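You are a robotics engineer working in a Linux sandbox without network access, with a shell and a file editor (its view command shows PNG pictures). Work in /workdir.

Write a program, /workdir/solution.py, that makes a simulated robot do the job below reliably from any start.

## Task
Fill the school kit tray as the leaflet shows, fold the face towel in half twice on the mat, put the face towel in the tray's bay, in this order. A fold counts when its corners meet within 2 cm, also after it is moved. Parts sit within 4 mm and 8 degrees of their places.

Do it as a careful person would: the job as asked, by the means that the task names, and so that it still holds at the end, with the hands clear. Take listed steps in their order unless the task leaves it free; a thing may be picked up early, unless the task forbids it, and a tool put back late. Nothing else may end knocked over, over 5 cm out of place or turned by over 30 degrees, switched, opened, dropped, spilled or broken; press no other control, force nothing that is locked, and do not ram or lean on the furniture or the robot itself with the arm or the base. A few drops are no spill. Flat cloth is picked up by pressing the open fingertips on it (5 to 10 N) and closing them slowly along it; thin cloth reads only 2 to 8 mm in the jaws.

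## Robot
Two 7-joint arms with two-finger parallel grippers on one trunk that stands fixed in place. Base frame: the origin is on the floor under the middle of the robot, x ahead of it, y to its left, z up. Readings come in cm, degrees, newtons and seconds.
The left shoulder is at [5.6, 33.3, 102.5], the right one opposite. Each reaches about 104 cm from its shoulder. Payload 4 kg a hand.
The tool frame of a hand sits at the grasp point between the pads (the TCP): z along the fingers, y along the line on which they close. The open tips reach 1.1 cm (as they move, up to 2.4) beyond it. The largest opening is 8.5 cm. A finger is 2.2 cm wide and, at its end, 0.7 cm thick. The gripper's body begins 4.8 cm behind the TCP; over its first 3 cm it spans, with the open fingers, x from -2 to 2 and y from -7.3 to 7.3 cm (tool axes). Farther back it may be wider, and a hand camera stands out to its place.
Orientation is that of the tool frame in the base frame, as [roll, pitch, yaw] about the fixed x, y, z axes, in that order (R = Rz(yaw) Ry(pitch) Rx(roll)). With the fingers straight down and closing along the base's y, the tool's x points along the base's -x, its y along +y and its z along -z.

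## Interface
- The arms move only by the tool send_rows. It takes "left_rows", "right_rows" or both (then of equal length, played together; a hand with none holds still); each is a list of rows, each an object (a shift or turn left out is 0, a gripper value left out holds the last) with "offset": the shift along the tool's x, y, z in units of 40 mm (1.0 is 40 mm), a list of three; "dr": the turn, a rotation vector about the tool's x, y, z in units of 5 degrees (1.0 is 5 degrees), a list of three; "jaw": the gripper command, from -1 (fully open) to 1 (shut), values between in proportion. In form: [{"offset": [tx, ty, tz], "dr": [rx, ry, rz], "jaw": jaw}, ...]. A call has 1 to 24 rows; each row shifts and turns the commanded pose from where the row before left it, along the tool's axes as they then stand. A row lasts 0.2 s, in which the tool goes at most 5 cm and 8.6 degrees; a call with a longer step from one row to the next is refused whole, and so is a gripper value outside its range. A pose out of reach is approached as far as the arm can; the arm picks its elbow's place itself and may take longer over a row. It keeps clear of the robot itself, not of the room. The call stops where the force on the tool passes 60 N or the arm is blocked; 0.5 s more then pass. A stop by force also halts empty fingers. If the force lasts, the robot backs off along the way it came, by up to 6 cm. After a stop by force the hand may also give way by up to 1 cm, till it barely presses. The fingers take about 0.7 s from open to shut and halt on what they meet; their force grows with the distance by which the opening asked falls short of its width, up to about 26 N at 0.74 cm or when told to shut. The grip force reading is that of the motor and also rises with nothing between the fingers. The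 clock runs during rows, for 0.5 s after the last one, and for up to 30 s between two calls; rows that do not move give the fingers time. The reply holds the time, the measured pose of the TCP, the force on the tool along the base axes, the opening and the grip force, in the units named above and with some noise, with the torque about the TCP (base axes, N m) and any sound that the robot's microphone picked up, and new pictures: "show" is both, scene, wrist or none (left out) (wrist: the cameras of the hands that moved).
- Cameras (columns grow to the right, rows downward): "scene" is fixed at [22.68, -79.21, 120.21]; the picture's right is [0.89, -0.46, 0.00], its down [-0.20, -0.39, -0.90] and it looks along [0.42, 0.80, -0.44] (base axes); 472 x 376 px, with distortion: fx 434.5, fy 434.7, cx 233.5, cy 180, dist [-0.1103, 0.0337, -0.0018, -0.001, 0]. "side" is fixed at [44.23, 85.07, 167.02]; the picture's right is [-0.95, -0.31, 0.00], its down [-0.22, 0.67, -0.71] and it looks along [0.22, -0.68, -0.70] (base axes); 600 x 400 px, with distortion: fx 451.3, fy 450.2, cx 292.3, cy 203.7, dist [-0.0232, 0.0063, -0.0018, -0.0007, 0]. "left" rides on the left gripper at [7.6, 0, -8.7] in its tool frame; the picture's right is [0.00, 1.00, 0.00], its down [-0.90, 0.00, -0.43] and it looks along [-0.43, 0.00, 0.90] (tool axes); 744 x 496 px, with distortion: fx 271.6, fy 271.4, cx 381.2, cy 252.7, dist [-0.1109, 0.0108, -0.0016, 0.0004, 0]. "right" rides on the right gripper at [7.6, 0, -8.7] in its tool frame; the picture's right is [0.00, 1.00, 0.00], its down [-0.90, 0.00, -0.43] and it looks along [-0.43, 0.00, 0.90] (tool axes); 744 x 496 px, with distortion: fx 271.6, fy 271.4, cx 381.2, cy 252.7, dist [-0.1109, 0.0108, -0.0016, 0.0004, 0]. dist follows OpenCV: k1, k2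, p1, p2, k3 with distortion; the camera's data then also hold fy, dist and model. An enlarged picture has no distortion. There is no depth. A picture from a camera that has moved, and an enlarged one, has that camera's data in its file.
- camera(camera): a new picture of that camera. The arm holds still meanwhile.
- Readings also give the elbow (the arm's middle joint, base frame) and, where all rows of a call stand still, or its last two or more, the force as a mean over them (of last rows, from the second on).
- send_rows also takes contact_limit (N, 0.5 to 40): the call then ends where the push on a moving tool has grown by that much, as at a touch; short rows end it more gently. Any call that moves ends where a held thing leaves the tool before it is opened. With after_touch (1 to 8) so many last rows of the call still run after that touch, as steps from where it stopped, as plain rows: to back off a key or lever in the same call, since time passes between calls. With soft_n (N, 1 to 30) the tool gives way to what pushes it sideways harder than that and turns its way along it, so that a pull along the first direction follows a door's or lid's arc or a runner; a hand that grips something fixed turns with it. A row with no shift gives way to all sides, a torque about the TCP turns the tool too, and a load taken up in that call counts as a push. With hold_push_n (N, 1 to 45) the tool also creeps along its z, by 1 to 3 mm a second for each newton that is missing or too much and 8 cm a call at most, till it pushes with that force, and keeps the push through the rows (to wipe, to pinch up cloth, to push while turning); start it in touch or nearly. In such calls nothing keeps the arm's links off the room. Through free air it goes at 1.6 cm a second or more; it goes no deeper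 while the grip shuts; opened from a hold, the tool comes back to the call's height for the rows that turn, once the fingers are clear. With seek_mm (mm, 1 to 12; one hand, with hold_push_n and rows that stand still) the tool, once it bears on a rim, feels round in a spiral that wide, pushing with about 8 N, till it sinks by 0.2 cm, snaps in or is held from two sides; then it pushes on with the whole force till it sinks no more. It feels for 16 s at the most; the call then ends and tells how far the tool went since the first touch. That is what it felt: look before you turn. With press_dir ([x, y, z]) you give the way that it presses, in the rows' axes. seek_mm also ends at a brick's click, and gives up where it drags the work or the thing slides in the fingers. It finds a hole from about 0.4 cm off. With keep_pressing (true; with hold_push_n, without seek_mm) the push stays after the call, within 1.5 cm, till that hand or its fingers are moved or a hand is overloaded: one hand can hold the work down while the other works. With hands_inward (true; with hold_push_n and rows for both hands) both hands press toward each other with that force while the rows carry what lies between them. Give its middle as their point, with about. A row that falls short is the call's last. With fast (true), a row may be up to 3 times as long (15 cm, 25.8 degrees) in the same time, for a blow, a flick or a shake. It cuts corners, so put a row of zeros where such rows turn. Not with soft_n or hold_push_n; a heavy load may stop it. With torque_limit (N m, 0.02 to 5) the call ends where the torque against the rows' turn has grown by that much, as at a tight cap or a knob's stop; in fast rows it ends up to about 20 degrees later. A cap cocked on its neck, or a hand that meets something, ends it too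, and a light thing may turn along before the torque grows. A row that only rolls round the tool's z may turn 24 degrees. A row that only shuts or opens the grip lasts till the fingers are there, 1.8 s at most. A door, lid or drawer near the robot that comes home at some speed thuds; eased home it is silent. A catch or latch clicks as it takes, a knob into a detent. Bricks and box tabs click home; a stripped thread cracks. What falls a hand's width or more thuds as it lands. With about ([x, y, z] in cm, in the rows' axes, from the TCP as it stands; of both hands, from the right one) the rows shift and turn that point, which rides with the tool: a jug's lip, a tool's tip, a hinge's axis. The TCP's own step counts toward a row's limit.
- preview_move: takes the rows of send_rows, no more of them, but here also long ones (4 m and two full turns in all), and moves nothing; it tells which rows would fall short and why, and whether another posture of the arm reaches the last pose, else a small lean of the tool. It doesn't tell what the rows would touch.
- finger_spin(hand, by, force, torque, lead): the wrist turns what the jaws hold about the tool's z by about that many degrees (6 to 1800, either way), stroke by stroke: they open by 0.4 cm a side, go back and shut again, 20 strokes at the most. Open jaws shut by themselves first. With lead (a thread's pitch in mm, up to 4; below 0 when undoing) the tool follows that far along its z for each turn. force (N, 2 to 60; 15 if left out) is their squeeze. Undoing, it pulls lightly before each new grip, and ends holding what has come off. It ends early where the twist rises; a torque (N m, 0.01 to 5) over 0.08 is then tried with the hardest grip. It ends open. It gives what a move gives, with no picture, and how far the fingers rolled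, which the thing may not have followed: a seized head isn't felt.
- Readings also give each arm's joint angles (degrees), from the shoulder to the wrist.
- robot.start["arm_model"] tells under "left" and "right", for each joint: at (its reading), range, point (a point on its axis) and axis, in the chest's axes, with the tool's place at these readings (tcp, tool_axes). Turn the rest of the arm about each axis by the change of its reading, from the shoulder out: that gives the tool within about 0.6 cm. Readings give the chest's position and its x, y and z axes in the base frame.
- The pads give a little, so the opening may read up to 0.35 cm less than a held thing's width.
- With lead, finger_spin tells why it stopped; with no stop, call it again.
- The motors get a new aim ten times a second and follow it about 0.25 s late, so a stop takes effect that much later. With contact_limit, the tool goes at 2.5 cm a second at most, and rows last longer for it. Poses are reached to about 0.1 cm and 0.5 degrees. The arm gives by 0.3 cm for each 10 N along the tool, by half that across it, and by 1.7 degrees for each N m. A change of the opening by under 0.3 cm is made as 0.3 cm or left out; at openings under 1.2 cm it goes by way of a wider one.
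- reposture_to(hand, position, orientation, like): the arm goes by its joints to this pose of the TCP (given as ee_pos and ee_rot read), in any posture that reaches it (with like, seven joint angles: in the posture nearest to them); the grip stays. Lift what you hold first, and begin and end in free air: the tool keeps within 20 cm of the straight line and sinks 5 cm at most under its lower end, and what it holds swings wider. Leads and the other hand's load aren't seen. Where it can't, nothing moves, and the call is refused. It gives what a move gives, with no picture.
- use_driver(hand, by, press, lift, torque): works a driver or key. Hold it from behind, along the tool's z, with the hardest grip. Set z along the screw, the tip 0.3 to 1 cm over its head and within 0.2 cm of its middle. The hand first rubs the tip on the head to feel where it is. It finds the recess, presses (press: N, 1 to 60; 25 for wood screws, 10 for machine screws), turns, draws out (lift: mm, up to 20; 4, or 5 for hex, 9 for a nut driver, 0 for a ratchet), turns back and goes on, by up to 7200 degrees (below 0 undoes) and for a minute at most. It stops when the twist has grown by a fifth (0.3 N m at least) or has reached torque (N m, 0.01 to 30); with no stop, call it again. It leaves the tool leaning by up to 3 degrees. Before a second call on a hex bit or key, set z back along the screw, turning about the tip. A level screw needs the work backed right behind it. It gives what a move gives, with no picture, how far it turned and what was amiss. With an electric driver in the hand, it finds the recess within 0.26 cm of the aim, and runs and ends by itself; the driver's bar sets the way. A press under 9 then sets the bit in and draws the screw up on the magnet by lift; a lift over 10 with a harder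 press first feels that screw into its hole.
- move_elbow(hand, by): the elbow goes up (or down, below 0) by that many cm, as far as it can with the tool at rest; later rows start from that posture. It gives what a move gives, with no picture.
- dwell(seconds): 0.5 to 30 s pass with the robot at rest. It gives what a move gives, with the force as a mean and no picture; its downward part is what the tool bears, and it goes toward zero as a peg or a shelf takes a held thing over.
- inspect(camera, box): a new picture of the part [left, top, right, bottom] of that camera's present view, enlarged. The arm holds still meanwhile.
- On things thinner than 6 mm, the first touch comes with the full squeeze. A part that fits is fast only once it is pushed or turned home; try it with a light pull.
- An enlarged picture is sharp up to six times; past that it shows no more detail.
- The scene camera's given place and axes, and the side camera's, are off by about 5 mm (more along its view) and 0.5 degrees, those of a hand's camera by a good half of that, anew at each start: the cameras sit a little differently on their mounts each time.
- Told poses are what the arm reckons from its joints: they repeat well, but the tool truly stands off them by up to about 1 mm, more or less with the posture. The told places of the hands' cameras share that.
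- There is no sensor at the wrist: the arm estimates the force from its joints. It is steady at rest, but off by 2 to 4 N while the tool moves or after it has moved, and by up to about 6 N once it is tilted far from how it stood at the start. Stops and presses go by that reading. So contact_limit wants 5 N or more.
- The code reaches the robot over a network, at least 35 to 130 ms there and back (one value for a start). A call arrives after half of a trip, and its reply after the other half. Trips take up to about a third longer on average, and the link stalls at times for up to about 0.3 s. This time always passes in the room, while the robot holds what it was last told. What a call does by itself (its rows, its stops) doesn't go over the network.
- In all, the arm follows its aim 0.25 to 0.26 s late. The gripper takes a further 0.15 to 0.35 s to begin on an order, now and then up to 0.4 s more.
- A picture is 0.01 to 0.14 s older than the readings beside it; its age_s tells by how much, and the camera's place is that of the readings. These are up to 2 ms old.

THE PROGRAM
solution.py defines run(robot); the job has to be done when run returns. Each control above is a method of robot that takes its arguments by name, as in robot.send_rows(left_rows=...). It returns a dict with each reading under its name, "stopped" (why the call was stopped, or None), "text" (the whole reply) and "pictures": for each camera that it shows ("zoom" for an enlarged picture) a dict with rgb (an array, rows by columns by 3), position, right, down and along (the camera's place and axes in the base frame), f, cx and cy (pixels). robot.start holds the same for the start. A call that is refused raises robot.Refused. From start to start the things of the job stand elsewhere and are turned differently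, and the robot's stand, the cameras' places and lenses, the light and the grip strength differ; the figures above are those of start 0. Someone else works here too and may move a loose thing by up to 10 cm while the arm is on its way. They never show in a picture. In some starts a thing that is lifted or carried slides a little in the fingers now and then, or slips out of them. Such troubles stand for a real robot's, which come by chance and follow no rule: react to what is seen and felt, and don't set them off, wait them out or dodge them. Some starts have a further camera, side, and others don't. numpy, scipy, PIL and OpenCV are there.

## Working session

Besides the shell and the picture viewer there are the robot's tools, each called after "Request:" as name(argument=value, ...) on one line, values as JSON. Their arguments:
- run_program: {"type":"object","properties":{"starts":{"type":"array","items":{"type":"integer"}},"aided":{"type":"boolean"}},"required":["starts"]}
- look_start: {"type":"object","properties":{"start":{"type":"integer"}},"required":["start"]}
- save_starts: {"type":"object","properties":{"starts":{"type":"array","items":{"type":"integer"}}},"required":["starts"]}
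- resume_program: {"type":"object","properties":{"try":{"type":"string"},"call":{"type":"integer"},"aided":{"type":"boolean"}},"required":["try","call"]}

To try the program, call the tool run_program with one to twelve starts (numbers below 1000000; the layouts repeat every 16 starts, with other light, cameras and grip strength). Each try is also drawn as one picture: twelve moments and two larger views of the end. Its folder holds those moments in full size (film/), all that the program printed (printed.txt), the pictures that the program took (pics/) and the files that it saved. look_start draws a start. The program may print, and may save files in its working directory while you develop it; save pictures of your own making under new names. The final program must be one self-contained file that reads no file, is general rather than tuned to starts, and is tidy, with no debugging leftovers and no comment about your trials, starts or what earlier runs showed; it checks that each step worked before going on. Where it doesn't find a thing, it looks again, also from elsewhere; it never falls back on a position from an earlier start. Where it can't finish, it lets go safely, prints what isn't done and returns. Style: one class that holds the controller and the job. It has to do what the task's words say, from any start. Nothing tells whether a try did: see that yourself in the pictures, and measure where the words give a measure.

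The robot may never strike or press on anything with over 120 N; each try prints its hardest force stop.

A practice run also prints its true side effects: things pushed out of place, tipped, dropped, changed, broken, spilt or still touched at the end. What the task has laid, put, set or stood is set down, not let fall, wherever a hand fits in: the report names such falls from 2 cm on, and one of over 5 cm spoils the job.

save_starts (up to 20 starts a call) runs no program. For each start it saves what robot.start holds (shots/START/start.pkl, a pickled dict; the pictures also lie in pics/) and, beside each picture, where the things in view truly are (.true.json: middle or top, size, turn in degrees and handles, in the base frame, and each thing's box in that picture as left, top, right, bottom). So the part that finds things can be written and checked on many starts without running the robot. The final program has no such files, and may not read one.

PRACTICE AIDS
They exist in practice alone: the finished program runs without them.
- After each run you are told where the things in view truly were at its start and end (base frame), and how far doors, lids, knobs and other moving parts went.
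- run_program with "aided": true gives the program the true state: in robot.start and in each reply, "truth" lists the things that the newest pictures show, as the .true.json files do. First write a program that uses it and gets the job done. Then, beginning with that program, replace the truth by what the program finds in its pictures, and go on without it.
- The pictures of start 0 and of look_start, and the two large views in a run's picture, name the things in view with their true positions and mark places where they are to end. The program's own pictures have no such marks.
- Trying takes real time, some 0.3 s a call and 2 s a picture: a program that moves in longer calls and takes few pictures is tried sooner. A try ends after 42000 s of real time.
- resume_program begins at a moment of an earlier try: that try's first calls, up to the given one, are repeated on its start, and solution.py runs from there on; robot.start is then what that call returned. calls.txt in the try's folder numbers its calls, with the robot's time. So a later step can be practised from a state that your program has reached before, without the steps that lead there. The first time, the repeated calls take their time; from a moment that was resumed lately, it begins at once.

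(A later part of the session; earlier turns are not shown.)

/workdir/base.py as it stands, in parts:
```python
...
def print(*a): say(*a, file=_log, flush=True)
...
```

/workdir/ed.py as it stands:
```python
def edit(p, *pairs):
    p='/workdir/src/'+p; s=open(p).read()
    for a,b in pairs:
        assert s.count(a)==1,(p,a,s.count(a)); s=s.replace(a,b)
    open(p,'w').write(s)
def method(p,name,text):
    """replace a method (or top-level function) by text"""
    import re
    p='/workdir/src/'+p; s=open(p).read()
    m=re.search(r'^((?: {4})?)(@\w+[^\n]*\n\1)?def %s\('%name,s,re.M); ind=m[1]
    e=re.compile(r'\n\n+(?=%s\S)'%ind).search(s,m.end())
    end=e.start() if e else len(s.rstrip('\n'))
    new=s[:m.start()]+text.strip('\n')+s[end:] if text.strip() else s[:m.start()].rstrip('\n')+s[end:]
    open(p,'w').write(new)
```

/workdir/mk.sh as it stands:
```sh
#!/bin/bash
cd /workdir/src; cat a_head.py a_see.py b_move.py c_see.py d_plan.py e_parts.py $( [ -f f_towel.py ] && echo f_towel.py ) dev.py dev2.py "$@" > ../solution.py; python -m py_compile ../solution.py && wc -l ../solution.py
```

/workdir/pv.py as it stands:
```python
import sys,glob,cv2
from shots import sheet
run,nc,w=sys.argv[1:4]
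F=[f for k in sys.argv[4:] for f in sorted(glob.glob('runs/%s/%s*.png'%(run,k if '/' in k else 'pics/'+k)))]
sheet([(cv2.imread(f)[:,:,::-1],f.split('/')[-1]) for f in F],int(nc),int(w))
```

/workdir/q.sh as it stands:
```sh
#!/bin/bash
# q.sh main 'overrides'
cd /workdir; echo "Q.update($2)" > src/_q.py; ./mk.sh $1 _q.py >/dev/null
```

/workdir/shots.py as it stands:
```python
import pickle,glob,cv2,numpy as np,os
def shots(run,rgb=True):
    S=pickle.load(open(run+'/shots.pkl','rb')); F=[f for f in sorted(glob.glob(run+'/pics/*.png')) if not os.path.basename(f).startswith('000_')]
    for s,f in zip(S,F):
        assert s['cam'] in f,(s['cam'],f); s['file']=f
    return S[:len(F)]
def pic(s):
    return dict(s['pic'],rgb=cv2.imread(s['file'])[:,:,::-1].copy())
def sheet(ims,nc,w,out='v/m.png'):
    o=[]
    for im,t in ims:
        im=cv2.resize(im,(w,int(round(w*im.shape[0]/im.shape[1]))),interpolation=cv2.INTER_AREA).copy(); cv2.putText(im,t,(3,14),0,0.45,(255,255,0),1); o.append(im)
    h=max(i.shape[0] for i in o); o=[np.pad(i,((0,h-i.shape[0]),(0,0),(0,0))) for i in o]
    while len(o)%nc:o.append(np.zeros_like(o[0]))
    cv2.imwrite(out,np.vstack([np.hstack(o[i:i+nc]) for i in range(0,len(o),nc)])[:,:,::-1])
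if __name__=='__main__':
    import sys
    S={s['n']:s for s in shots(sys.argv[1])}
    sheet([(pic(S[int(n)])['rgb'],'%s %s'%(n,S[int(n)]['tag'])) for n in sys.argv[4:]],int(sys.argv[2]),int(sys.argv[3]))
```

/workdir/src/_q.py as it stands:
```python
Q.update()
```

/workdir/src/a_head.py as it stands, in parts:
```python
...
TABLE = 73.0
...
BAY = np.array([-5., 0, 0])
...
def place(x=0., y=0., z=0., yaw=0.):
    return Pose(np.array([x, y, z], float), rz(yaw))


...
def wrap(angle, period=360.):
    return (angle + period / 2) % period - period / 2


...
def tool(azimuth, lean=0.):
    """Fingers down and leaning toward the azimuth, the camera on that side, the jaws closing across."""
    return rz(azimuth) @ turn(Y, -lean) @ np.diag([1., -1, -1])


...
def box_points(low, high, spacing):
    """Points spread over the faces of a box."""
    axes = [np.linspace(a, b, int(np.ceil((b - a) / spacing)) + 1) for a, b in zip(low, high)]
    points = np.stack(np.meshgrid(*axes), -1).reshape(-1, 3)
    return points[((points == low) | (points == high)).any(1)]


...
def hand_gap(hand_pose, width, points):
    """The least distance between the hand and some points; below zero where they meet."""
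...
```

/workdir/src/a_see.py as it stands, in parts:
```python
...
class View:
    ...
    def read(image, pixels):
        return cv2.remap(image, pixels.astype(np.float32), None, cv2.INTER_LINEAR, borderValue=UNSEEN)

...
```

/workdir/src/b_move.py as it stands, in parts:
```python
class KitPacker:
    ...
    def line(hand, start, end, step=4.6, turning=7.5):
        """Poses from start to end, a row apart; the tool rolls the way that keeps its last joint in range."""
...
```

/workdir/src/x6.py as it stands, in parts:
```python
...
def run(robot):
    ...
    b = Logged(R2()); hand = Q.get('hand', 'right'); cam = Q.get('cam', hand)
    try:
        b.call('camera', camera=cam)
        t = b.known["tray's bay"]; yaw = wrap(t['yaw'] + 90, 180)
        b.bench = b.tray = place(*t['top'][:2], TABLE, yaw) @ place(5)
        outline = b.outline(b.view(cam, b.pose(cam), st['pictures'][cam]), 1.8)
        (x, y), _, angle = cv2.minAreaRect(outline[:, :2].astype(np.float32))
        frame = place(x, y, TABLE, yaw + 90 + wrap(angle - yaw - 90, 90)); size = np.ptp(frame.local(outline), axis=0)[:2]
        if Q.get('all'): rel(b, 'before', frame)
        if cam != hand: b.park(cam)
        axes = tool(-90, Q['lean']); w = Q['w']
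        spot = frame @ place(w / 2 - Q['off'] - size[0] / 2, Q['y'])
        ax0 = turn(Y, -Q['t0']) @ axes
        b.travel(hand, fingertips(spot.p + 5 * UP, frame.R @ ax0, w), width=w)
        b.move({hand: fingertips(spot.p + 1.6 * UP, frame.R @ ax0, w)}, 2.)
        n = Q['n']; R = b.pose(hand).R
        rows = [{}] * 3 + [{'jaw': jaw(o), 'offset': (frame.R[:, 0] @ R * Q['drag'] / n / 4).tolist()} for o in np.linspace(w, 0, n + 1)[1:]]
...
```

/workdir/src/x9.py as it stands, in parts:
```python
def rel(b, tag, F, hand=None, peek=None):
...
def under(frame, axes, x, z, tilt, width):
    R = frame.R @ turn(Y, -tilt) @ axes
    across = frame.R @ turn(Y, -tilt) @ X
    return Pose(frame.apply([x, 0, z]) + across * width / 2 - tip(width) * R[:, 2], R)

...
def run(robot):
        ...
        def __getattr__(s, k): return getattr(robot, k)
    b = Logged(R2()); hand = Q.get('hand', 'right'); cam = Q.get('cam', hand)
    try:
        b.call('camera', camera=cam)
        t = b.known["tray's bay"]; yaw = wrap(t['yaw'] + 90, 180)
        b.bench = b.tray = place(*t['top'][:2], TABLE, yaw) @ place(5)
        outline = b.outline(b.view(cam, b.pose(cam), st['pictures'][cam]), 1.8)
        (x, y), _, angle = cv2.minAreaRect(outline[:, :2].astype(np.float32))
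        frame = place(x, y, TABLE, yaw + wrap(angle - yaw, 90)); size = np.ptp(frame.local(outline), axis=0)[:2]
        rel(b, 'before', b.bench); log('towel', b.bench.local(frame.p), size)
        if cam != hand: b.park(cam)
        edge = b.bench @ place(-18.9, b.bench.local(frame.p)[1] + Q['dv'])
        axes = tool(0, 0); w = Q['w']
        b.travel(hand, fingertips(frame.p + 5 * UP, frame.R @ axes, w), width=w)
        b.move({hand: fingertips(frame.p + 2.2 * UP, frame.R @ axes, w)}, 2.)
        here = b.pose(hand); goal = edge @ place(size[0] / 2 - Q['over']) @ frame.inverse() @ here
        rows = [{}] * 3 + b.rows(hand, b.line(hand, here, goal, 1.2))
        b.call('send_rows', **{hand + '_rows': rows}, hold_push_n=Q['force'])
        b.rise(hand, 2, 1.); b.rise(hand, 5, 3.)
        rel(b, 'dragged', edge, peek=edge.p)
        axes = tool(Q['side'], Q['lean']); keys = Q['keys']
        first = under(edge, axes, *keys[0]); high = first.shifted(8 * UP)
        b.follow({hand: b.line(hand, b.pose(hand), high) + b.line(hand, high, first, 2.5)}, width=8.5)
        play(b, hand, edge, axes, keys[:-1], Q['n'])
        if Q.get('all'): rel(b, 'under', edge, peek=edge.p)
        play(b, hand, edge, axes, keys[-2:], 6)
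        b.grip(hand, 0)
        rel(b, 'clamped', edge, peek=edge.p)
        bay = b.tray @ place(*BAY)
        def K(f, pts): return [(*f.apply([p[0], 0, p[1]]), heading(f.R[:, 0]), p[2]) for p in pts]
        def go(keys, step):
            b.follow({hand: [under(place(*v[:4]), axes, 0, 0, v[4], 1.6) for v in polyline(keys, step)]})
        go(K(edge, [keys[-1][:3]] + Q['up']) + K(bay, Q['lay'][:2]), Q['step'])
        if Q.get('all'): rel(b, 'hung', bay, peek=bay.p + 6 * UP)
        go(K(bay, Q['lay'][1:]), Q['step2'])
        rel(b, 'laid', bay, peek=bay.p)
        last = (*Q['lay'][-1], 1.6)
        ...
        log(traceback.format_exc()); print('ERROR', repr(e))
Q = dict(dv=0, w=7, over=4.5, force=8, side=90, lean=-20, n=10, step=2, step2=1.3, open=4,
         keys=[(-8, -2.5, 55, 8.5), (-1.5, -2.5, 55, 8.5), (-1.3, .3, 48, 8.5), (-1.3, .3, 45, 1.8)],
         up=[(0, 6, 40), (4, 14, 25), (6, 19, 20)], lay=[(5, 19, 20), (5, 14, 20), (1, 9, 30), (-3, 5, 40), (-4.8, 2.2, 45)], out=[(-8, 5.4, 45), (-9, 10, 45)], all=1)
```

```bash
cd /workdir; cat runs/029_start19/log.txt | cut -c1-220; ls runs/029_start19/pics; python pv.py 029_start19 3 470 '*zoom'
```

```text
1 picture right 
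TOWEL before [[74.1, 7.0, 73.9], [74.8, 7.0, 74.8], [74.0, 5.9, 75.3], [73.9, 6.6, 73.3]] 76.5 0.28 spread 1.4
towel [-4.29 36.55  0.  ] [16.27 15.15]
2 t109 send 13 R [66.32  0.56 79.59] F [0.2, 0.8, -0.3] w 6.99 0.1 q [28, 67, -5, 38, 5, 75, -37] 
      err [0.01 0.01 0.03] [ 0.   -0.    0.13]
3 t110 send 2 R [66.27  0.58 76.74] F [-1.2, -0.3, 0.2] w 7.05 0.2 q [28, 69, -5, 40, 5, 71, -37] 
      err [-0.04  0.03 -0.02] [-0.   -0.    0.13]
4 t113 send 13 R [55.65  0.66 75.93] F [2.9, 0.1, 7.1] w 7.08 2.3 q [31, 56, -6, 72, 6, 52, -38] 
5 t114 send 3 R [55.31  0.66 77.35] F [-1.0, 0.1, -0.4] w 6.99 0.0 q [32, 55, -6, 72, 6, 54, -38] 
      err [-0.34  0.   -0.58] [-0.6  0.3  0.4]
6 t115 send 2 R [55.23  0.64 82.33] F [1.1, -0.6, -0.1] w 6.99 0.1 q [31, 51, -6, 70, 6, 59, -38] 
      err [-0.08 -0.02 -0.02] [ 0.1  0.  -0.1]
TOWEL dragged [[62.4, 7.8, 73.9], [63.1, 7.8, 74.8], [62.4, 6.7, 75.3], [62.2, 7.4, 73.3]] 76.0 0.26 spread 1.3
7 picture zoom 
TOWEL dragged [[62.4, 7.8, 73.9], [63.1, 7.8, 74.8], [62.4, 6.7, 75.3], [62.2, 7.4, 73.3]] 76.0 0.26 spread 1.3
8 t119 send 18 R [45.32  0.92 74.49] F [-0.3, 0.3, 3.2] w 8.53 0.0 q [82, 65, 18, 99, 62, 48, -50] 
      err [-0.04  0.02 -0.04] [-0.12 -0.11 -0.17]
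9 t122 send 10 R [52.55  0.89 77.08] F [-0.5, 0.6, 3.5] w 8.53 0.5 q [70, 59, 15, 93, 61, 45, -32] 
TOWEL under [[62.4, 7.8, 73.9], [63.1, 7.8, 74.8], [62.4, 6.7, 75.3], [62.3, 7.4, 73.3]] 76.7 0.25 spread 1.3
10 picture zoom 
TOWEL under [[62.4, 7.8, 73.9], [63.1, 7.8, 74.8], [62.4, 6.7, 75.3], [62.3, 7.4, 73.3]] 76.7 0.25 spread 1.3
11 t124 send 6 R [49.37  1.4  75.57] F [-0.2, -0.3, 4.4] w 2.03 4.9 q [71, 59, 12, 94, 58, 46, -31] 
12 t125 send 1 R [49.45  1.39 75.73] F [0.7, 2.7, 6.7] w 1.33 37.8 q [71, 59, 12, 94, 58, 46, -31] 
TOWEL clamped [[61.2, 8.2, 73.9], [61.9, 8.2, 74.9], [61.3, 7.0, 75.3], [61.1, 7.8, 73.3]] 77.3 0.25 spread 1.3
13 picture zoom 
TOWEL clamped [[61.2, 8.2, 73.9], [61.9, 8.2, 74.9], [61.3, 7.0, 75.3], [61.1, 7.8, 73.3]] 77.3 0.25 spread 1.3
14 t131 send 24 R [ 66.95 -24.75  94.1 ] F [-0.4, 1.6, 1.3] w 1.28 37.6 q [17, 39, -6, 77, 35, 58, 48] 
15 t134 send 8 R [ 70.61 -35.1   89.07] F [0.1, 0.1, 1.7] w 1.28 38.2 q [6, 44, -4, 79, 36, 48, 55] 
      err [ 0.03  0.08 -0.32] [-0.2   0.47  0.04]
TOWEL hung [[71.0, -28.8, 76.3], [73.2, -28.7, 75.9], [74.6, -29.5, 77.3], [70.4, -29.7, 75.4]] 90.2 0.12 spread 4.2
16 picture zoom 
TOWEL hung [[71.0, -28.8, 76.3], [73.2, -28.7, 75.9], [74.6, -29.5, 77.3], [70.4, -29.7, 75.4]] 90.2 0.12 spread 4.2
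17 t137 send 12 R [ 60.08 -35.06  77.9 ] F [4.7, 0.4, 12.8] w 1.19 36.2 q [57, 72, 66, 127, 32, -34, 11] 
      err [0.3  0.12 0.54] [ 0.4  -0.02  0.01]
TOWEL laid [[69.7, -28.4, 74.0], [72.5, -28.7, 74.1], [72.0, -29.8, 75.1], [69.0, -29.9, 73.7]] 78.9 0.25 spread 3.7
18 picture zoom 
TOWEL laid [[69.7, -28.3, 74.0], [72.5, -28.7, 74.1], [72.0, -29.8, 75.1], [69.0, -29.9, 73.7]] 78.9 0.25 spread 3.7
19 t138 send 3 R [ 61.21 -35.23  78.62] F [9.6, -0.4, 19.5] w 3.8 0.2 q [56, 71, 66, 126, 33, -32, 10] 
20 t141 send 8 R [ 55.93 -35.24  84.83] F [0.7, 0.7, 2.9] w 4.03 0.0 q [62, 60, 72, 135, 38, -30, 16] 
TOWEL final [[67.1, -28.2, 74.1], [70.0, -28.6, 74.1], [69.8, -29.7, 75.0], [66.4, -29.8, 73.7]] 76.7 0.25 spread 3.8
21 picture zoom 
TOWEL final [[67.1, -28.2, 74.1], [70.0, -28.6, 74.1], [69.8, -29.7, 75.0], [66.4, -29.8, 73.7]] 76.7 0.25 spread 3.8
073_left.json
073_left.png
074_right.json
074_right.png
075_scene.json
075_scene.png
076_right.json
076_right.png
083_zoom.json
083_zoom.png
087_zoom.json
087_zoom.png
090_zoom.json
090_zoom.png
094_zoom.json
094_zoom.png
096_zoom.json
096_zoom.png
100_zoom.json
100_zoom.png
```

View /workdir/v/m.png

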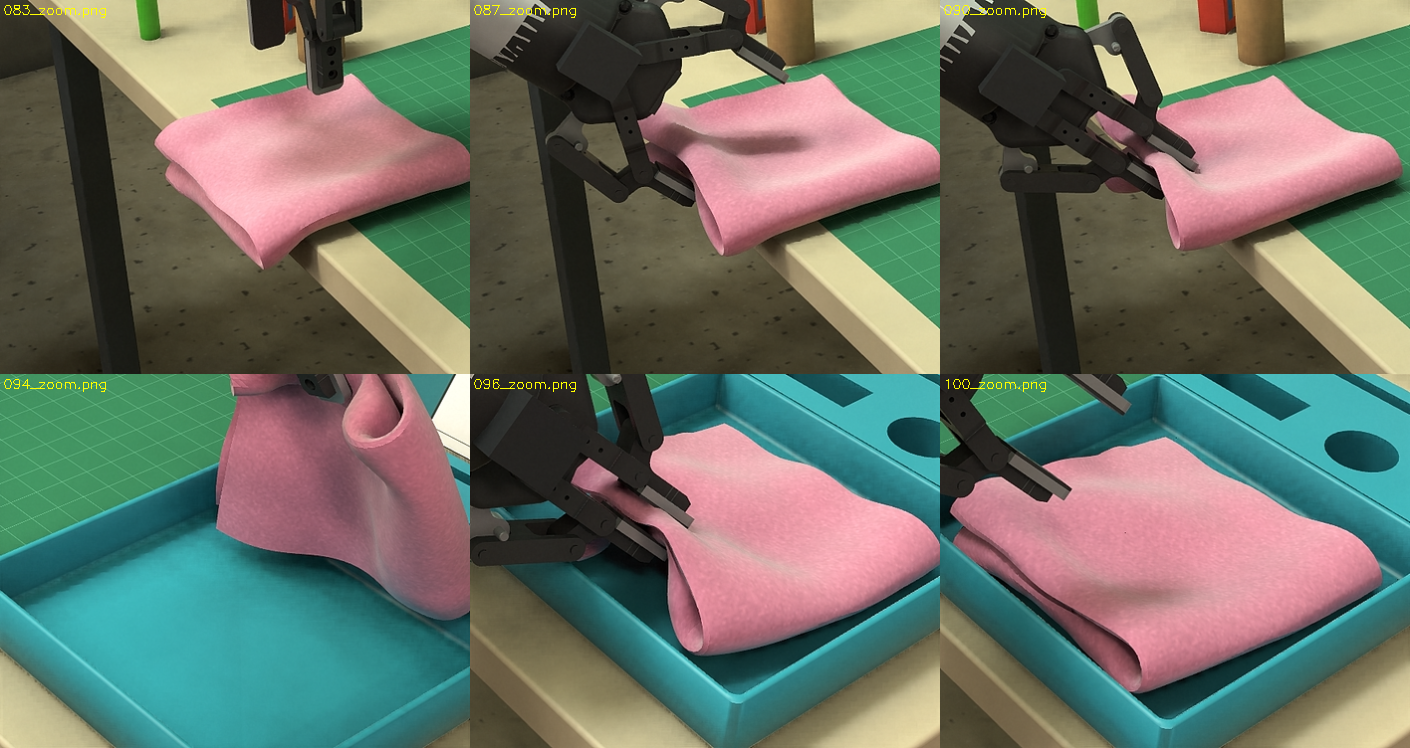

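```bash
cd /workdir; cat > tw2.py <<'E'
exec(open("src/a_head.py").read())
exec('def under'+open('src/x9.py').read().split('def under')[1].split('def play')[0])
wall=box_points((-10,-10,0),(-9.6,10,3.5),.2)
for lean in (0,-20):
  for tilt in (15,25,35,45):
    out=[]
    for x in (-4,-5,-6,-7,-8):
        for z in np.arange(.8,7,.1):
            if min(hand_gap(under(place(),tool(90,lean),x,z,tilt,w),w,wall) for w in (1.3,3.5))>.25: break
        out.append('%g: %.1f'%(x,z))
    print(lean,tilt,*out,sep='  ')
E
python tw2.py
```

```text
0  15  -4: 0.8  -5: 0.8  -6: 0.8  -7: 0.8  -8: 3.6
0  25  -4: 0.8  -5: 1.5  -6: 1.1  -7: 1.8  -8: 3.9
0  35  -4: 1.7  -5: 2.2  -6: 1.5  -7: 2.6  -8: 4.1
0  45  -4: 3.0  -5: 3.0  -6: 2.3  -7: 3.2  -8: 4.2
-20  15  -4: 0.8  -5: 0.8  -6: 1.3  -7: 1.1  -8: 3.8
-20  25  -4: 1.2  -5: 2.1  -6: 1.9  -7: 1.9  -8: 3.9
-20  35  -4: 2.1  -5: 3.0  -6: 2.5  -7: 2.6  -8: 4.1
-20  45  -4: 3.0  -5: 3.8  -6: 3.0  -7: 3.2  -8: 4.2
```

```bash
cd /workdir; ./q.sh x9.py "keys=[(-8,-2.5,55,8.5),(-1.5,-2.5,55,8.5),(-1.3,.3,45,8.5),(-1,.5,30,2)],up=[(0,6,30),(4,14,20),(6,18,15)],lay=[(7.5,18,15),(7.5,11,15),(3,8.5,25),(-2,5,30),(-6.5,2.5,30)],out=[(-8.8,6.5,30),(-9,10,30)],open=3.5" 
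```

```text
(no output)
```

Request:
resume_program(try="019_start19", call=55, aided=true)

```text
start 19: the program ran to its end; ended at 140 s after 24 calls; force stops 0; side effects: none; picture: runs/030_start19/film.png
truly, at the start (base frame, cm): crayon box middle [65.9, 22.9, 77.7], turned -142.0 degrees; yellow squared notebook middle [84.7, 19.8, 80.6], turned -121.0 degrees; eraser middle [76.1, 23.3, 75.8], turned -97.0 degrees; pencil tube middle [64.7, 15.3, 78.0], turned -20.0 degrees; glue stick middle [67.1, 31.4, 77.2], turned -101.0 degrees; highlighter middle [55.4, 26.0, 77.5], turned -110.0 degrees; face towel middle [72.0, -6.9, 73.3], its own corners [[58.3, 10.6, 73.3], [54.7, -19.4, 73.4], [84.8, -23.7, 73.3], [88.4, 6.3, 73.6]], 100% lying open; mat top [71.6, -4.5, 73.0], turned -90.0 degrees; tray's bay top [65.6, -36.0, 73.4], turned -90.0 degrees; kit tray middle [70.6, -36.0, 74.7], turned -90.0 degrees
truly, at the end (base frame, cm): crayon box middle [65.9, 22.9, 77.7], turned -142.0 degrees; yellow squared notebook middle [84.7, 19.8, 80.6], turned -121.0 degrees; eraser middle [76.1, 23.3, 75.8], turned -97.0 degrees; pencil tube middle [64.7, 15.3, 78.0], turned -20.0 degrees; glue stick middle [67.1, 31.4, 77.2], turned -101.0 degrees; highlighter middle [55.4, 26.0, 77.5], turned -110.0 degrees; face towel middle [62.9, -36.2, 74.9], its own corners [[69.3, -28.4, 74.0], [70.5, -28.9, 75.3], [69.8, -30.0, 75.8], [70.1, -30.1, 73.8]], 27% lying open; mat top [71.6, -4.5, 73.0], turned -90.0 degrees; tray's bay top [65.6, -36.0, 73.4], turned -90.0 degrees; kit tray middle [70.6, -36.0, 74.7], turned -90.0 degrees; tall riser middle [18.0, 80.5, 79.0], turned 0.0 degrees
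before  c0 [ 3.5 43. ] c1 [0.7 0. ] c2 [-0.1 -1.1] c3 [-0.2 -0.4] sp 1.4 w 8.53 top 76.5
dragged c0 [10.7  7.2] c1 [0.7 0.1] c2 [ 0.  -1.1] c3 [-0.1 -0.4] sp 1.4 w 6.99 top 76.0
under   c0 [10.7  7.2] c1 [0.7 0.1] c2 [ 0.1 -1.1] c3 [-0.1 -0.4] sp 1.3 w 8.53 top 76.6
clamped c0 [9.6 7.5] c1 [0.7 0. ] c2 [ 0.1 -1.2] c3 [-0.1 -0.4] sp 1.3 w 1.45 top 77.9
hung    c0 [7.7 7.3] c1 [2.4 0. ] c2 [ 5.6 -1.9] c3 [ 0.3 -1.6] sp 5.9 w 1.36 top 87.6
laid    c0 [3.7 7.6] c1 [ 1.2 -0.5] c2 [ 0.4 -1.6] c3 [ 0.8 -1.7] sp 1.9 w 1.33 top 79.5
final   c0 [3.7 7.6] c1 [ 1.2 -0.5] c2 [ 0.5 -1.6] c3 [ 0.8 -1.7] sp 1.9 w 3.51 top 78.2
```

```bash
cd /workdir; grep send runs/030_start19/log.txt | tail -8 | cut -c1-220; python pv.py 030_start19 3 470 '*zoom'
```

```text
9 t123 send 10 R [52.65  0.82 77.03] F [-0.2, 0.6, 1.8] w 8.53 0.5 q [67, 58, 12, 92, 58, 46, -27] 
11 t124 send 6 R [50.61  1.38 76.1 ] F [1.7, -0.7, 5.9] w 1.91 8.2 q [57, 56, 1, 86, 48, 50, -7] 
12 t126 send 1 R [50.54  1.42 76.16] F [-1.4, 0.0, 6.3] w 1.45 36.4 q [57, 56, 1, 86, 48, 51, -7] 
14 t131 send 24 R [ 69.04 -25.24  92.88] F [-2.0, -0.1, 1.4] w 1.36 34.1 q [14, 45, -9, 67, 33, 65, 54] 
15 t134 send 9 R [ 73.32 -35.28  85.84] F [-1.0, 0.3, 1.9] w 1.36 34.7 q [4, 52, -7, 67, 34, 55, 60] 
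17 t137 send 13 R [ 58.65 -35.23  77.81] F [-0.3, -0.1, 2.1] w 1.33 33.6 q [44, 53, 47, 119, 60, -8, 5] 
19 t138 send 3 R [ 59.57 -35.3   78.19] F [0.3, -0.1, 2.1] w 3.57 0.7 q [42, 52, 46, 118, 61, -7, 5] 
20 t140 send 8 R [ 57.07 -35.11  85.69] F [-1.0, -0.3, 2.5] w 3.51 0.0 q [33, 34, 28, 120, 62, 12, 14] 
```

View /workdir/v/m.png

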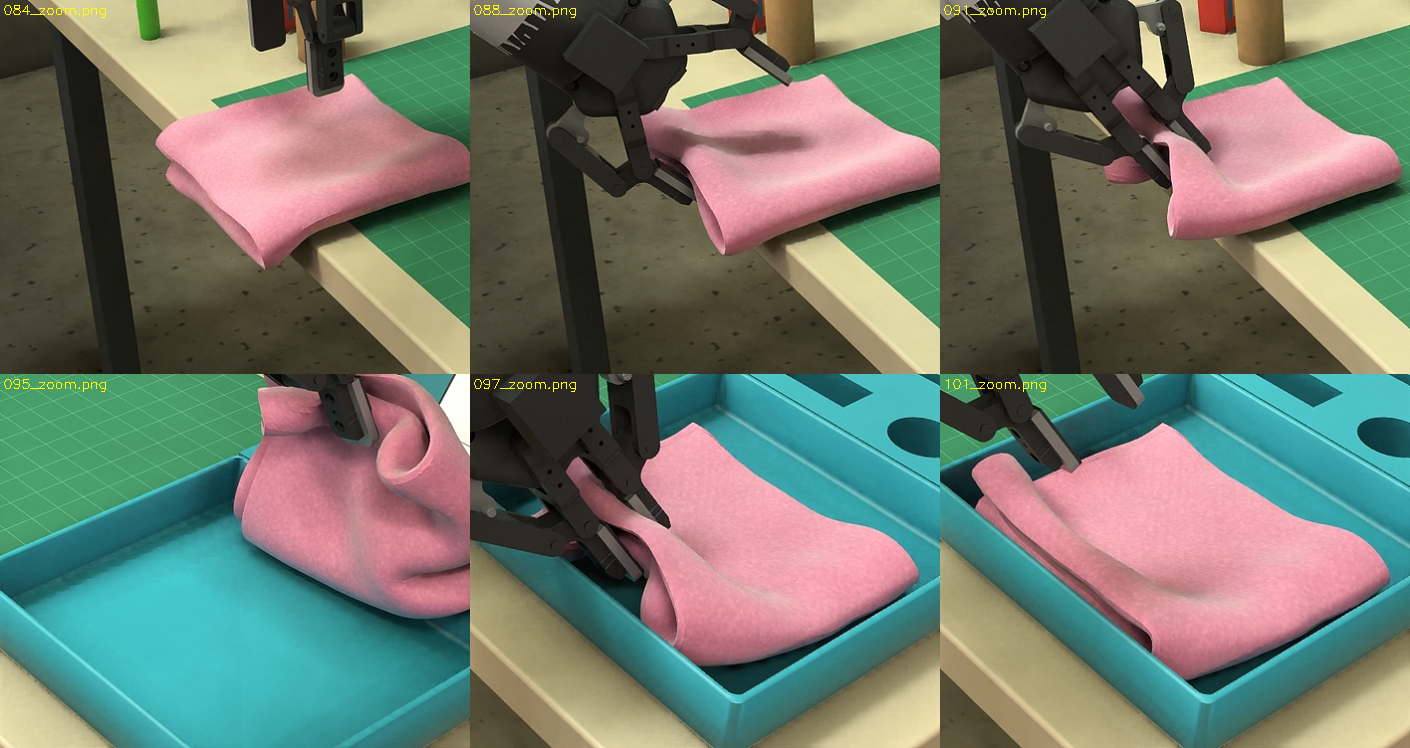

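```bash
cd /workdir; python - <<'E'
from ed import *
edit('x9.py',("frame = place(x, y, TABLE, yaw + wrap(angle - yaw, 90)); size","frame = place(x, y, TABLE, yaw + Q['turn'] + wrap(angle - yaw, 90)); size"),
("rel(b, 'before', b.bench)","rel(b, 'before', frame)"),("axes = tool(0, 0); w","axes = tool(-Q['turn'] / 2, 0); w"),
("b.line(hand, here, goal, 1.2))","b.line(hand, here, goal, 1.2, 5.))"),
("edge @ place(size[0] / 2 - Q['over'])","edge @ place(size[0] / 2 - Q['over'], Q['y'])"),
("bay = b.tray @ place(*BAY)","bay = b.tray @ place(*BAY) @ place(0, -Q['y'])"),
("""Q = dict(dv=0,""","Q = dict(y=0, turn=90, dv=0,"),
("open=4,\n         keys=[(-8, -2.5, 55, 8.5), (-1.5, -2.5, 55, 8.5), (-1.3, .3, 48, 8.5), (-1.3, .3, 45, 1.8)],\n         up=[(0, 6, 40), (4, 14, 25), (6, 19, 20)], lay=[(5, 19, 20), (5, 14, 20), (1, 9, 30), (-3, 5, 40), (-4.8, 2.2, 45)], out=[(-8, 5.4, 45), (-9, 10, 45)], all=1)",
"open=3.5, all=1,\n keys=[(-8,-2.5,55,8.5),(-1.5,-2.5,55,8.5),(-1.3,.3,45,8.5),(-1,.5,30,2)],up=[(0,6,30),(4,14,20),(6,18,15)],lay=[(7.5,18,15),(7.5,12,15),(3,8.5,25),(-2,5,30),(-6,2.5,30)],out=[(-8.3,6.5,30),(-9,10,30)])"))
E
./q.sh x9.py "over=5" 
```

```text
(no output)
```

Request:
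resume_program(try="019_start19", call=55, aided=true)

```text
start 19: the program ran to its end; ended at 143 s after 24 calls; force stops 0; side effects: none; picture: runs/031_start19/film.png
truly, at the start (base frame, cm): crayon box middle [65.9, 22.9, 77.7], turned -142.0 degrees; yellow squared notebook middle [84.7, 19.8, 80.6], turned -121.0 degrees; eraser middle [76.1, 23.3, 75.8], turned -97.0 degrees; pencil tube middle [64.7, 15.3, 78.0], turned -20.0 degrees; glue stick middle [67.1, 31.4, 77.2], turned -101.0 degrees; highlighter middle [55.4, 26.0, 77.5], turned -110.0 degrees; face towel middle [72.0, -6.9, 73.3], its own corners [[58.3, 10.6, 73.3], [54.7, -19.4, 73.4], [84.8, -23.7, 73.3], [88.4, 6.3, 73.6]], 100% lying open; mat top [71.6, -4.5, 73.0], turned -90.0 degrees; tray's bay top [65.6, -36.0, 73.4], turned -90.0 degrees; kit tray middle [70.6, -36.0, 74.7], turned -90.0 degrees
truly, at the end (base frame, cm): crayon box middle [65.9, 22.9, 77.7], turned -142.0 degrees; yellow squared notebook middle [84.7, 19.8, 80.6], turned -121.0 degrees; eraser middle [76.1, 23.3, 75.8], turned -97.0 degrees; pencil tube middle [64.7, 15.3, 78.0], turned -20.0 degrees; glue stick middle [67.1, 31.4, 77.2], turned -101.0 degrees; highlighter middle [55.4, 26.0, 77.5], turned -110.0 degrees; face towel middle [62.3, -35.8, 75.0], its own corners [[70.5, -41.5, 74.3], [70.1, -42.7, 75.2], [68.1, -43.1, 75.5], [70.4, -41.2, 73.7]], 25% lying open; mat top [71.6, -4.5, 73.0], turned -90.0 degrees; tray's bay top [65.6, -36.0, 73.4], turned -90.0 degrees; kit tray middle [70.6, -36.0, 74.7], turned -90.0 degrees; tall riser middle [18.0, 80.5, 79.0], turned 0.0 degrees
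before  c0 [ 7.3 -7. ] c1 [ 0.1 -0.7] c2 [-1.1 -0. ] c3 [-0.4  0.2] sp 1.4 w 8.53 top 76.5
dragged c0 [10.1 -6.6] c1 [-0.1 -0.7] c2 [-1.5 -0.3] c3 [-0.4  0.1] sp 1.5 w 6.99 top 76.6
under   c0 [10.4 -6.5] c1 [ 0.  -0.7] c2 [-1.5 -0.4] c3 [-0.4  0.1] sp 1.6 w 8.53 top 77.0
clamped c0 [10.  -5.9] c1 [ 0.  -0.7] c2 [-1.6 -0.2] c3 [-0.5  0. ] sp 1.7 w 1.57 top 77.6
hung    c0 [ 9.3 -5.2] c1 [ 3.3 -1.4] c2 [ 2.3 -1.5] c3 [-1.2  0.1] sp 4.7 w 1.45 top 88.8
laid    c0 [ 4.8 -5.5] c1 [-0.4 -1.1] c2 [-2.5 -1.2] c3 [0.  0.3] sp 2.9 w 1.39 top 79.3
final   c0 [ 4.9 -5.5] c1 [-0.4 -1.2] c2 [-2.4 -1.6] c3 [-0.1  0.3] sp 3.0 w 3.57 top 78.3
```

```bash
cd /workdir; grep send runs/031_start19/log.txt | tail -12 | cut -c1-220; python pv.py 031_start19 3 470 '*zoom'
```

```text
4 t115 send 20 R [54.6   0.79 75.86] F [2.1, 0.3, 7.3] w 7.13 2.2 q [37, 55, 4, 74, -4, 50, -77] 
5 t116 send 3 R [54.3   0.68 77.28] F [0.0, 0.1, -1.0] w 6.99 0.1 q [37, 54, 4, 74, -4, 52, -77] 
6 t117 send 2 R [54.23  0.66 82.18] F [-0.1, 0.4, -0.9] w 6.99 0.0 q [37, 50, 4, 72, -4, 58, -77] 
8 t122 send 23 R [45.34  0.83 74.45] F [-0.3, 0.9, 4.6] w 8.53 0.1 q [83, 65, 19, 99, 62, 47, -50] 
9 t125 send 10 R [52.72  0.9  76.99] F [0.0, 1.5, 3.1] w 8.53 0.4 q [68, 58, 13, 92, 58, 45, -27] 
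11 t127 send 6 R [50.52  1.36 76.06] F [0.1, -1.1, 4.6] w 2.15 18.1 q [57, 56, 1, 86, 47, 50, -6] 
12 t128 send 1 R [50.47  1.36 76.06] F [-0.9, -1.6, 6.4] w 1.57 36.4 q [57, 56, 1, 86, 47, 50, -7] 
14 t133 send 24 R [ 68.65 -24.56  93.15] F [-1.0, 1.5, 1.5] w 1.45 31.3 q [15, 44, -8, 67, 33, 66, 54] 
15 t136 send 9 R [ 73.16 -35.28  87.16] F [-0.4, 0.5, 2.3] w 1.45 31.9 q [4, 50, -7, 67, 34, 56, 61] 
17 t139 send 13 R [ 59.01 -35.26  77.79] F [-0.6, 0.8, 1.5] w 1.39 31.4 q [42, 52, 44, 118, 56, -7, 10] 
19 t140 send 3 R [ 59.98 -35.28  78.26] F [-1.5, -0.2, 1.7] w 3.57 0.7 q [40, 51, 42, 116, 57, -4, 10] 
20 t143 send 8 R [ 57.08 -35.21  85.66] F [-0.1, -0.3, 2.8] w 3.57 0.0 q [35, 34, 31, 120, 64, 10, 11] 
```

View /workdir/v/m.png

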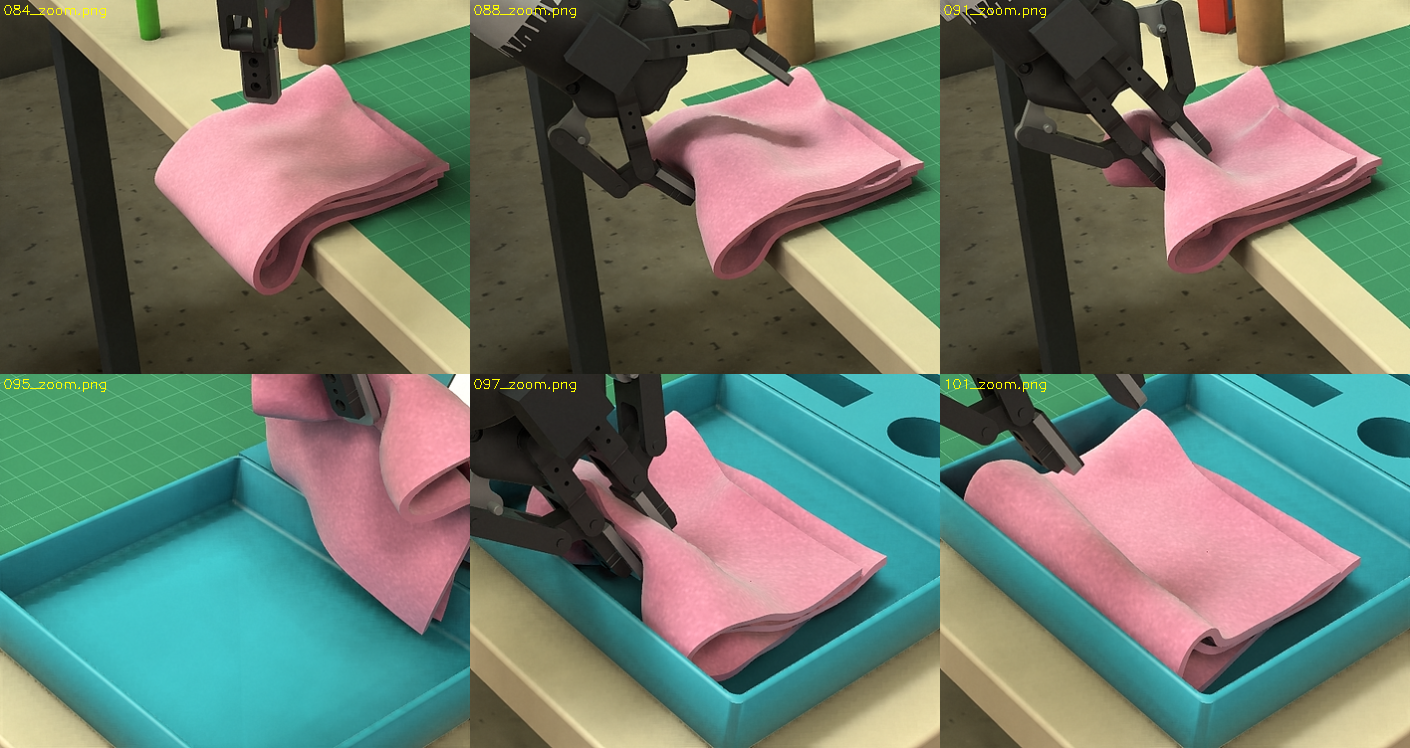

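```bash
cd /workdir; python - <<'E'
from ed import *
edit('x9.py',("axes = tool(-Q['turn'] / 2, 0); w","axes = tool(Q['az'], 0); w"),
("bay = b.tray @ place(*BAY) @ place(0, -Q['y'])","bay = b.tray @ place(*BAY, Q['byaw']) @ place(0, -Q['y'])"),
("Q = dict(y=0,","Q = dict(az=45, byaw=0, y=0,"))
E
./q.sh x9.py "turn=-135,over=6.3,byaw=-45,w=6,keys=[(-9,-3.5,55,8.5),(-1.7,-3.5,55,8.5),(-1.3,.3,45,8.5),(-1,.5,35,2)],up=[(0,6,30),(4,16,20),(6,22,15)],lay=[(8,22,15),(9.5,16,15),(4,12,25),(-2.5,6,35),(-6,2.2,35)],out=[(-8.8,6.2,35),(-9,10,35)]" 
```

```text
(no output)
```

Request:
resume_program(try="019_start19", call=55, aided=true)

```text
start 19: the program ran to its end; ended at 110 s after 7 calls; force stops 0; side effects: kit towel is still touched; picture: runs/032_start19/film.png
truly, at the start (base frame, cm): crayon box middle [65.9, 22.9, 77.7], turned -142.0 degrees; yellow squared notebook middle [84.7, 19.8, 80.6], turned -121.0 degrees; eraser middle [76.1, 23.3, 75.8], turned -97.0 degrees; pencil tube middle [64.7, 15.3, 78.0], turned -20.0 degrees; glue stick middle [67.1, 31.4, 77.2], turned -101.0 degrees; highlighter middle [55.4, 26.0, 77.5], turned -110.0 degrees; face towel middle [72.0, -6.9, 73.3], its own corners [[58.3, 10.6, 73.3], [54.7, -19.4, 73.4], [84.8, -23.7, 73.3], [88.4, 6.3, 73.6]], 100% lying open; mat top [71.6, -4.5, 73.0], turned -90.0 degrees; tray's bay top [65.6, -36.0, 73.4], turned -90.0 degrees; kit tray middle [70.6, -36.0, 74.7], turned -90.0 degrees
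truly, at the end (base frame, cm): crayon box middle [65.9, 22.9, 77.7], turned -142.0 degrees; yellow squared notebook middle [84.7, 19.8, 80.6], turned -121.0 degrees; eraser middle [76.1, 23.3, 75.8], turned -97.0 degrees; pencil tube middle [64.7, 15.3, 78.0], turned -20.0 degrees; glue stick middle [67.1, 31.4, 77.2], turned -101.0 degrees; highlighter middle [55.4, 26.0, 77.5], turned -110.0 degrees; face towel middle [66.4, 0.3, 74.2], its own corners [[74.1, 7.0, 73.9], [74.8, 7.0, 74.8], [74.0, 5.9, 75.3], [73.9, 6.6, 73.3]], 28% lying open; mat top [71.6, -4.5, 73.0], turned -90.0 degrees; tray's bay top [65.6, -36.0, 73.4], turned -90.0 degrees; notebook stand middle [84.7, 19.8, 74.6], turned -121.0 degrees; leaflet middle [100.4, -12.6, 86.3], turned -91.0 degrees; kit tray middle [70.6, -36.0, 74.7], turned -90.0 degrees; tall riser middle [18.0, 80.5, 79.0], turned 0.0 degrees
before  c0 [-10.1  -0.2] c1 [-0.5  0.4] c2 [0.8 0.8] c3 [0.4 0.2] sp 1.4 w 8.53 top 76.5
ERROR Refused('the rows must be a list of 1 to 24 entries')
```

```bash
cd /workdir; grep send runs/032_start19/log.txt | tail -14 | cut -c1-220; python pv.py 032_start19 3 470 '*zoom'
```

```text
2 t110 send 21 R [66.28  0.58 79.87] F [-1.5, -0.8, -1.0] w 6.0 0.1 q [33, 67, 14, 39, -13, 75, -120] 
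3 t110 send 2 R [66.28  0.57 77.06] F [-1.1, 0.8, 1.4] w 6.0 0.0 q [33, 69, 14, 40, -13, 73, -120] 
4 send_rows REFUSED the rows must be a list of 1 to 24 entries
    b.call('send_rows', **{hand + '_rows': rows}, hold_push_n=Q['force'])Traceback (most recent call last):
  File "/workdir/pv.py", line 5, in <module>
    sheet([(cv2.imread(f)[:,:,::-1],f.split('/')[-1]) for f in F],int(nc),int(w))
    ~~~~~^^^^^^^^^^^^^^^^^^^^^^^^^^^^^^^^^^^^^^^^^^^^^^^^^^^^^^^^^^^^^^^^^^^^^^^^
  File "/workdir/shots.py", line 13, in sheet
    h=max(i.shape[0] for i in o); o=[np.pad(i,((0,h-i.shape[0]),(0,0),(0,0))) for i in o]
ValueError: max() iterable argument is empty
```

View /workdir/v/m.png

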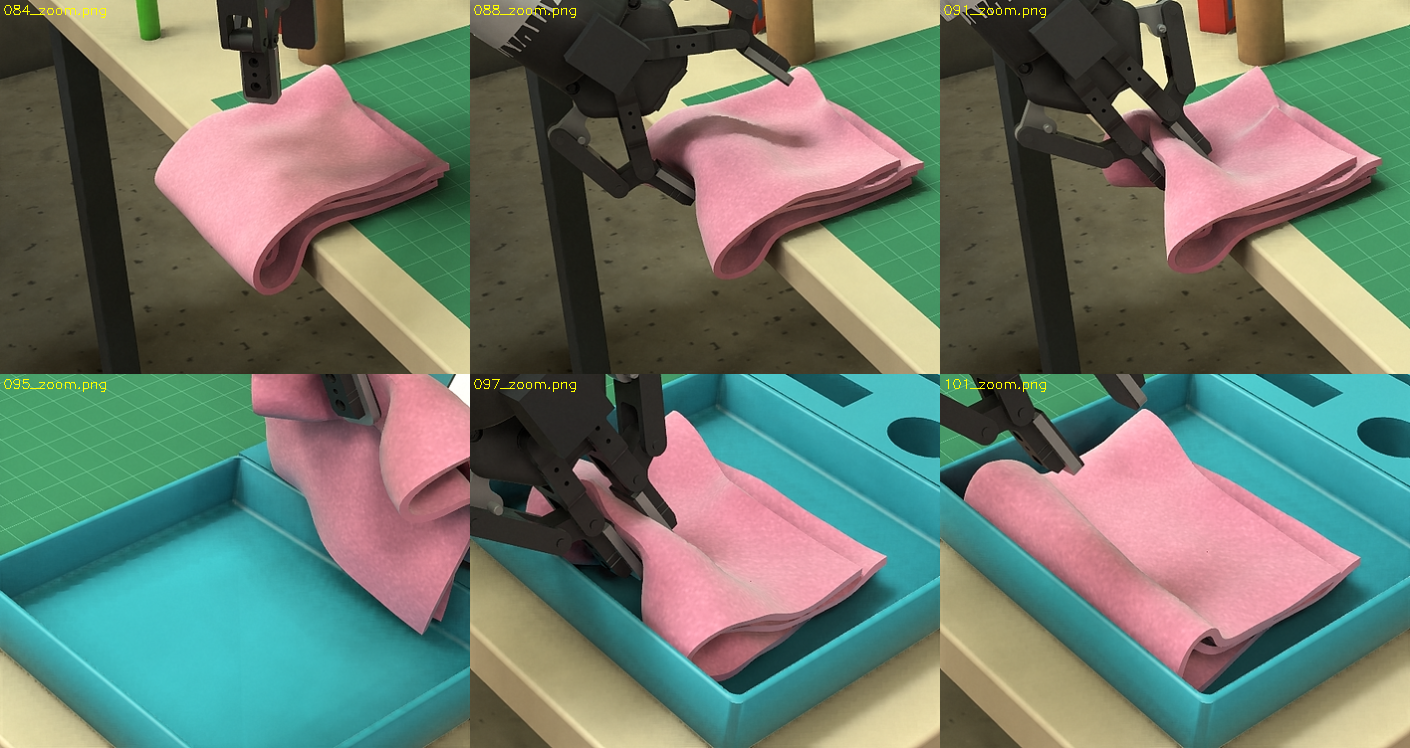

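```bash
cd /workdir; sed -i 's/b.line(hand, here, goal, 1.2, 5.))/b.line(hand, here, goal, 1.2, 7.))/' src/x9.py; ./mk.sh x9.py _q.py
```

```text
1665 ../solution.py
```

Request:
resume_program(try="019_start19", call=55, aided=true)

```text
start 19: the program ran to its end; ended at 143 s after 24 calls; force stops 0; side effects: none; picture: runs/033_start19/film.png
truly, at the start (base frame, cm): crayon box middle [65.9, 22.9, 77.7], turned -142.0 degrees; yellow squared notebook middle [84.7, 19.8, 80.6], turned -121.0 degrees; eraser middle [76.1, 23.3, 75.8], turned -97.0 degrees; pencil tube middle [64.7, 15.3, 78.0], turned -20.0 degrees; glue stick middle [67.1, 31.4, 77.2], turned -101.0 degrees; highlighter middle [55.4, 26.0, 77.5], turned -110.0 degrees; face towel middle [72.0, -6.9, 73.3], its own corners [[58.3, 10.6, 73.3], [54.7, -19.4, 73.4], [84.8, -23.7, 73.3], [88.4, 6.3, 73.6]], 100% lying open; mat top [71.6, -4.5, 73.0], turned -90.0 degrees; tray's bay top [65.6, -36.0, 73.4], turned -90.0 degrees; kit tray middle [70.6, -36.0, 74.7], turned -90.0 degrees
truly, at the end (base frame, cm): crayon box middle [65.9, 22.9, 77.7], turned -142.0 degrees; yellow squared notebook middle [84.7, 19.8, 80.6], turned -121.0 degrees; eraser middle [76.1, 23.3, 75.8], turned -97.0 degrees; pencil tube middle [64.7, 15.3, 78.0], turned -20.0 degrees; glue stick middle [67.1, 31.4, 77.2], turned -101.0 degrees; highlighter middle [55.4, 26.0, 77.5], turned -110.0 degrees; face towel middle [64.7, -33.9, 74.6], its own corners [[57.2, -26.8, 74.0], [57.5, -26.7, 76.3], [59.0, -26.8, 76.7], [58.3, -27.0, 73.8]], 27% lying open; mat top [71.6, -4.5, 73.0], turned -90.0 degrees; tray's bay top [65.6, -36.0, 73.4], turned -90.0 degrees; kit tray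 middle [70.6, -36.0, 74.7], turned -90.0 degrees; leaflet middle [100.4, -12.6, 86.3], turned -91.0 degrees; tall riser middle [18.0, 80.5, 79.0], turned 0.0 degrees
truly, parts that move: left steel cupboard door turns from 0 (shut) to 105 (open) degrees: 0 at the start, 0 to 0 on the way, 0 at the end
before  c0 [-10.1  -0.2] c1 [-0.5  0.4] c2 [0.8 0.8] c3 [0.4 0.2] sp 1.4 w 8.53 top 76.5
dragged c0 [-4.5  0.5] c1 [-1.2  0.5] c2 [-0.6  0.8] c3 [0.5 0.4] sp 1.7 w 6.0 top 76.3
under   c0 [-1.7  0.6] c1 [-1.4  0.4] c2 [-2.   1.1] c3 [0.5 0.4] sp 2.6 w 8.53 top 78.8
clamped c0 [-0.9  0.6] c1 [-1.1  0.4] c2 [-2.6  1.2] c3 [0.5 0.4] sp 3.2 w 1.28 top 79.5
hung    c0 [9.8 0.8] c1 [-0.4  0.4] c2 [-0.7  1. ] c3 [0.2 0.5] sp 1.2 w 1.19 top 94.7
laid    c0 [-6.3  0.8] c1 [-1.1  0.4] c2 [-2.6  0.9] c3 [0.5 0.5] sp 3.1 w 1.19 top 80.7
final   c0 [-12.4   0.6] c1 [0.1 0.3] c2 [1.3 1.3] c3 [0.9 0.6] sp 1.8 w 3.51 top 76.7
```

```bash
cd /workdir; grep send runs/033_start19/log.txt | tail -14 | cut -c1-220; python pv.py 033_start19 3 470 '*zoom'
```

```text
2 t110 send 21 R [66.29  0.59 79.87] F [-1.2, -0.2, 0.8] w 6.0 0.1 q [33, 67, 14, 39, -13, 75, -120] 
3 t111 send 2 R [66.27  0.58 77.06] F [-1.6, 0.6, 0.6] w 6.0 0.0 q [33, 68, 14, 41, -13, 72, -120] 
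4 t116 send 24 R [55.97  0.56 76.12] F [2.0, 0.0, 6.8] w 6.09 2.2 q [26, 58, -16, 70, 17, 55, 0] 
5 t117 send 3 R [55.7   0.48 77.59] F [-0.2, 0.6, -1.1] w 6.0 0.1 q [26, 56, -16, 70, 16, 56, 0] 
6 t118 send 2 R [55.62  0.46 82.54] F [0.6, 0.3, -0.6] w 6.0 0.0 q [26, 52, -17, 68, 15, 62, 1] 
8 t121 send 13 R [44.3   0.85 73.53] F [-0.7, -0.5, 3.8] w 8.53 0.0 q [82, 66, 16, 100, 64, 48, -52] 
9 t124 send 10 R [52.64  0.9  77.05] F [-1.3, 1.1, 2.3] w 8.53 0.1 q [66, 58, 11, 92, 60, 46, -28] 
11 t126 send 6 R [50.38  1.36 76.07] F [2.1, 0.1, 5.9] w 1.88 6.6 q [60, 56, 4, 89, 52, 49, -16] 
12 t128 send 1 R [50.44  1.39 76.2 ] F [0.9, -1.0, 6.4] w 1.28 35.2 q [61, 56, 4, 89, 52, 50, -16] 
14 t133 send 24 R [ 65.95 -22.28  96.92] F [-1.5, 0.6, 2.0] w 1.19 33.5 q [20, 49, -5, 51, 28, 87, 36] 
15 t136 send 13 R [ 73.34 -42.2   90.9 ] F [-2.1, 1.0, 2.4] w 1.19 33.4 q [3, 66, 0, 25, 24, 95, 41] 
17 t140 send 17 R [ 61.6  -30.56  77.45] F [0.2, -1.4, 4.1] w 1.19 33.8 q [28, 57, 10, 83, 39, 55, -11] 
19 t141 send 3 R [ 62.08 -31.22  77.86] F [0.3, 0.3, 2.6] w 3.51 0.2 q [27, 57, 10, 82, 39, 55, -10] 
20 t143 send 8 R [ 59.94 -29.21  85.78] F [-0.3, -1.2, 3.7] w 3.51 0.1 q [30, 48, 9, 84, 37, 62, -6] 
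```

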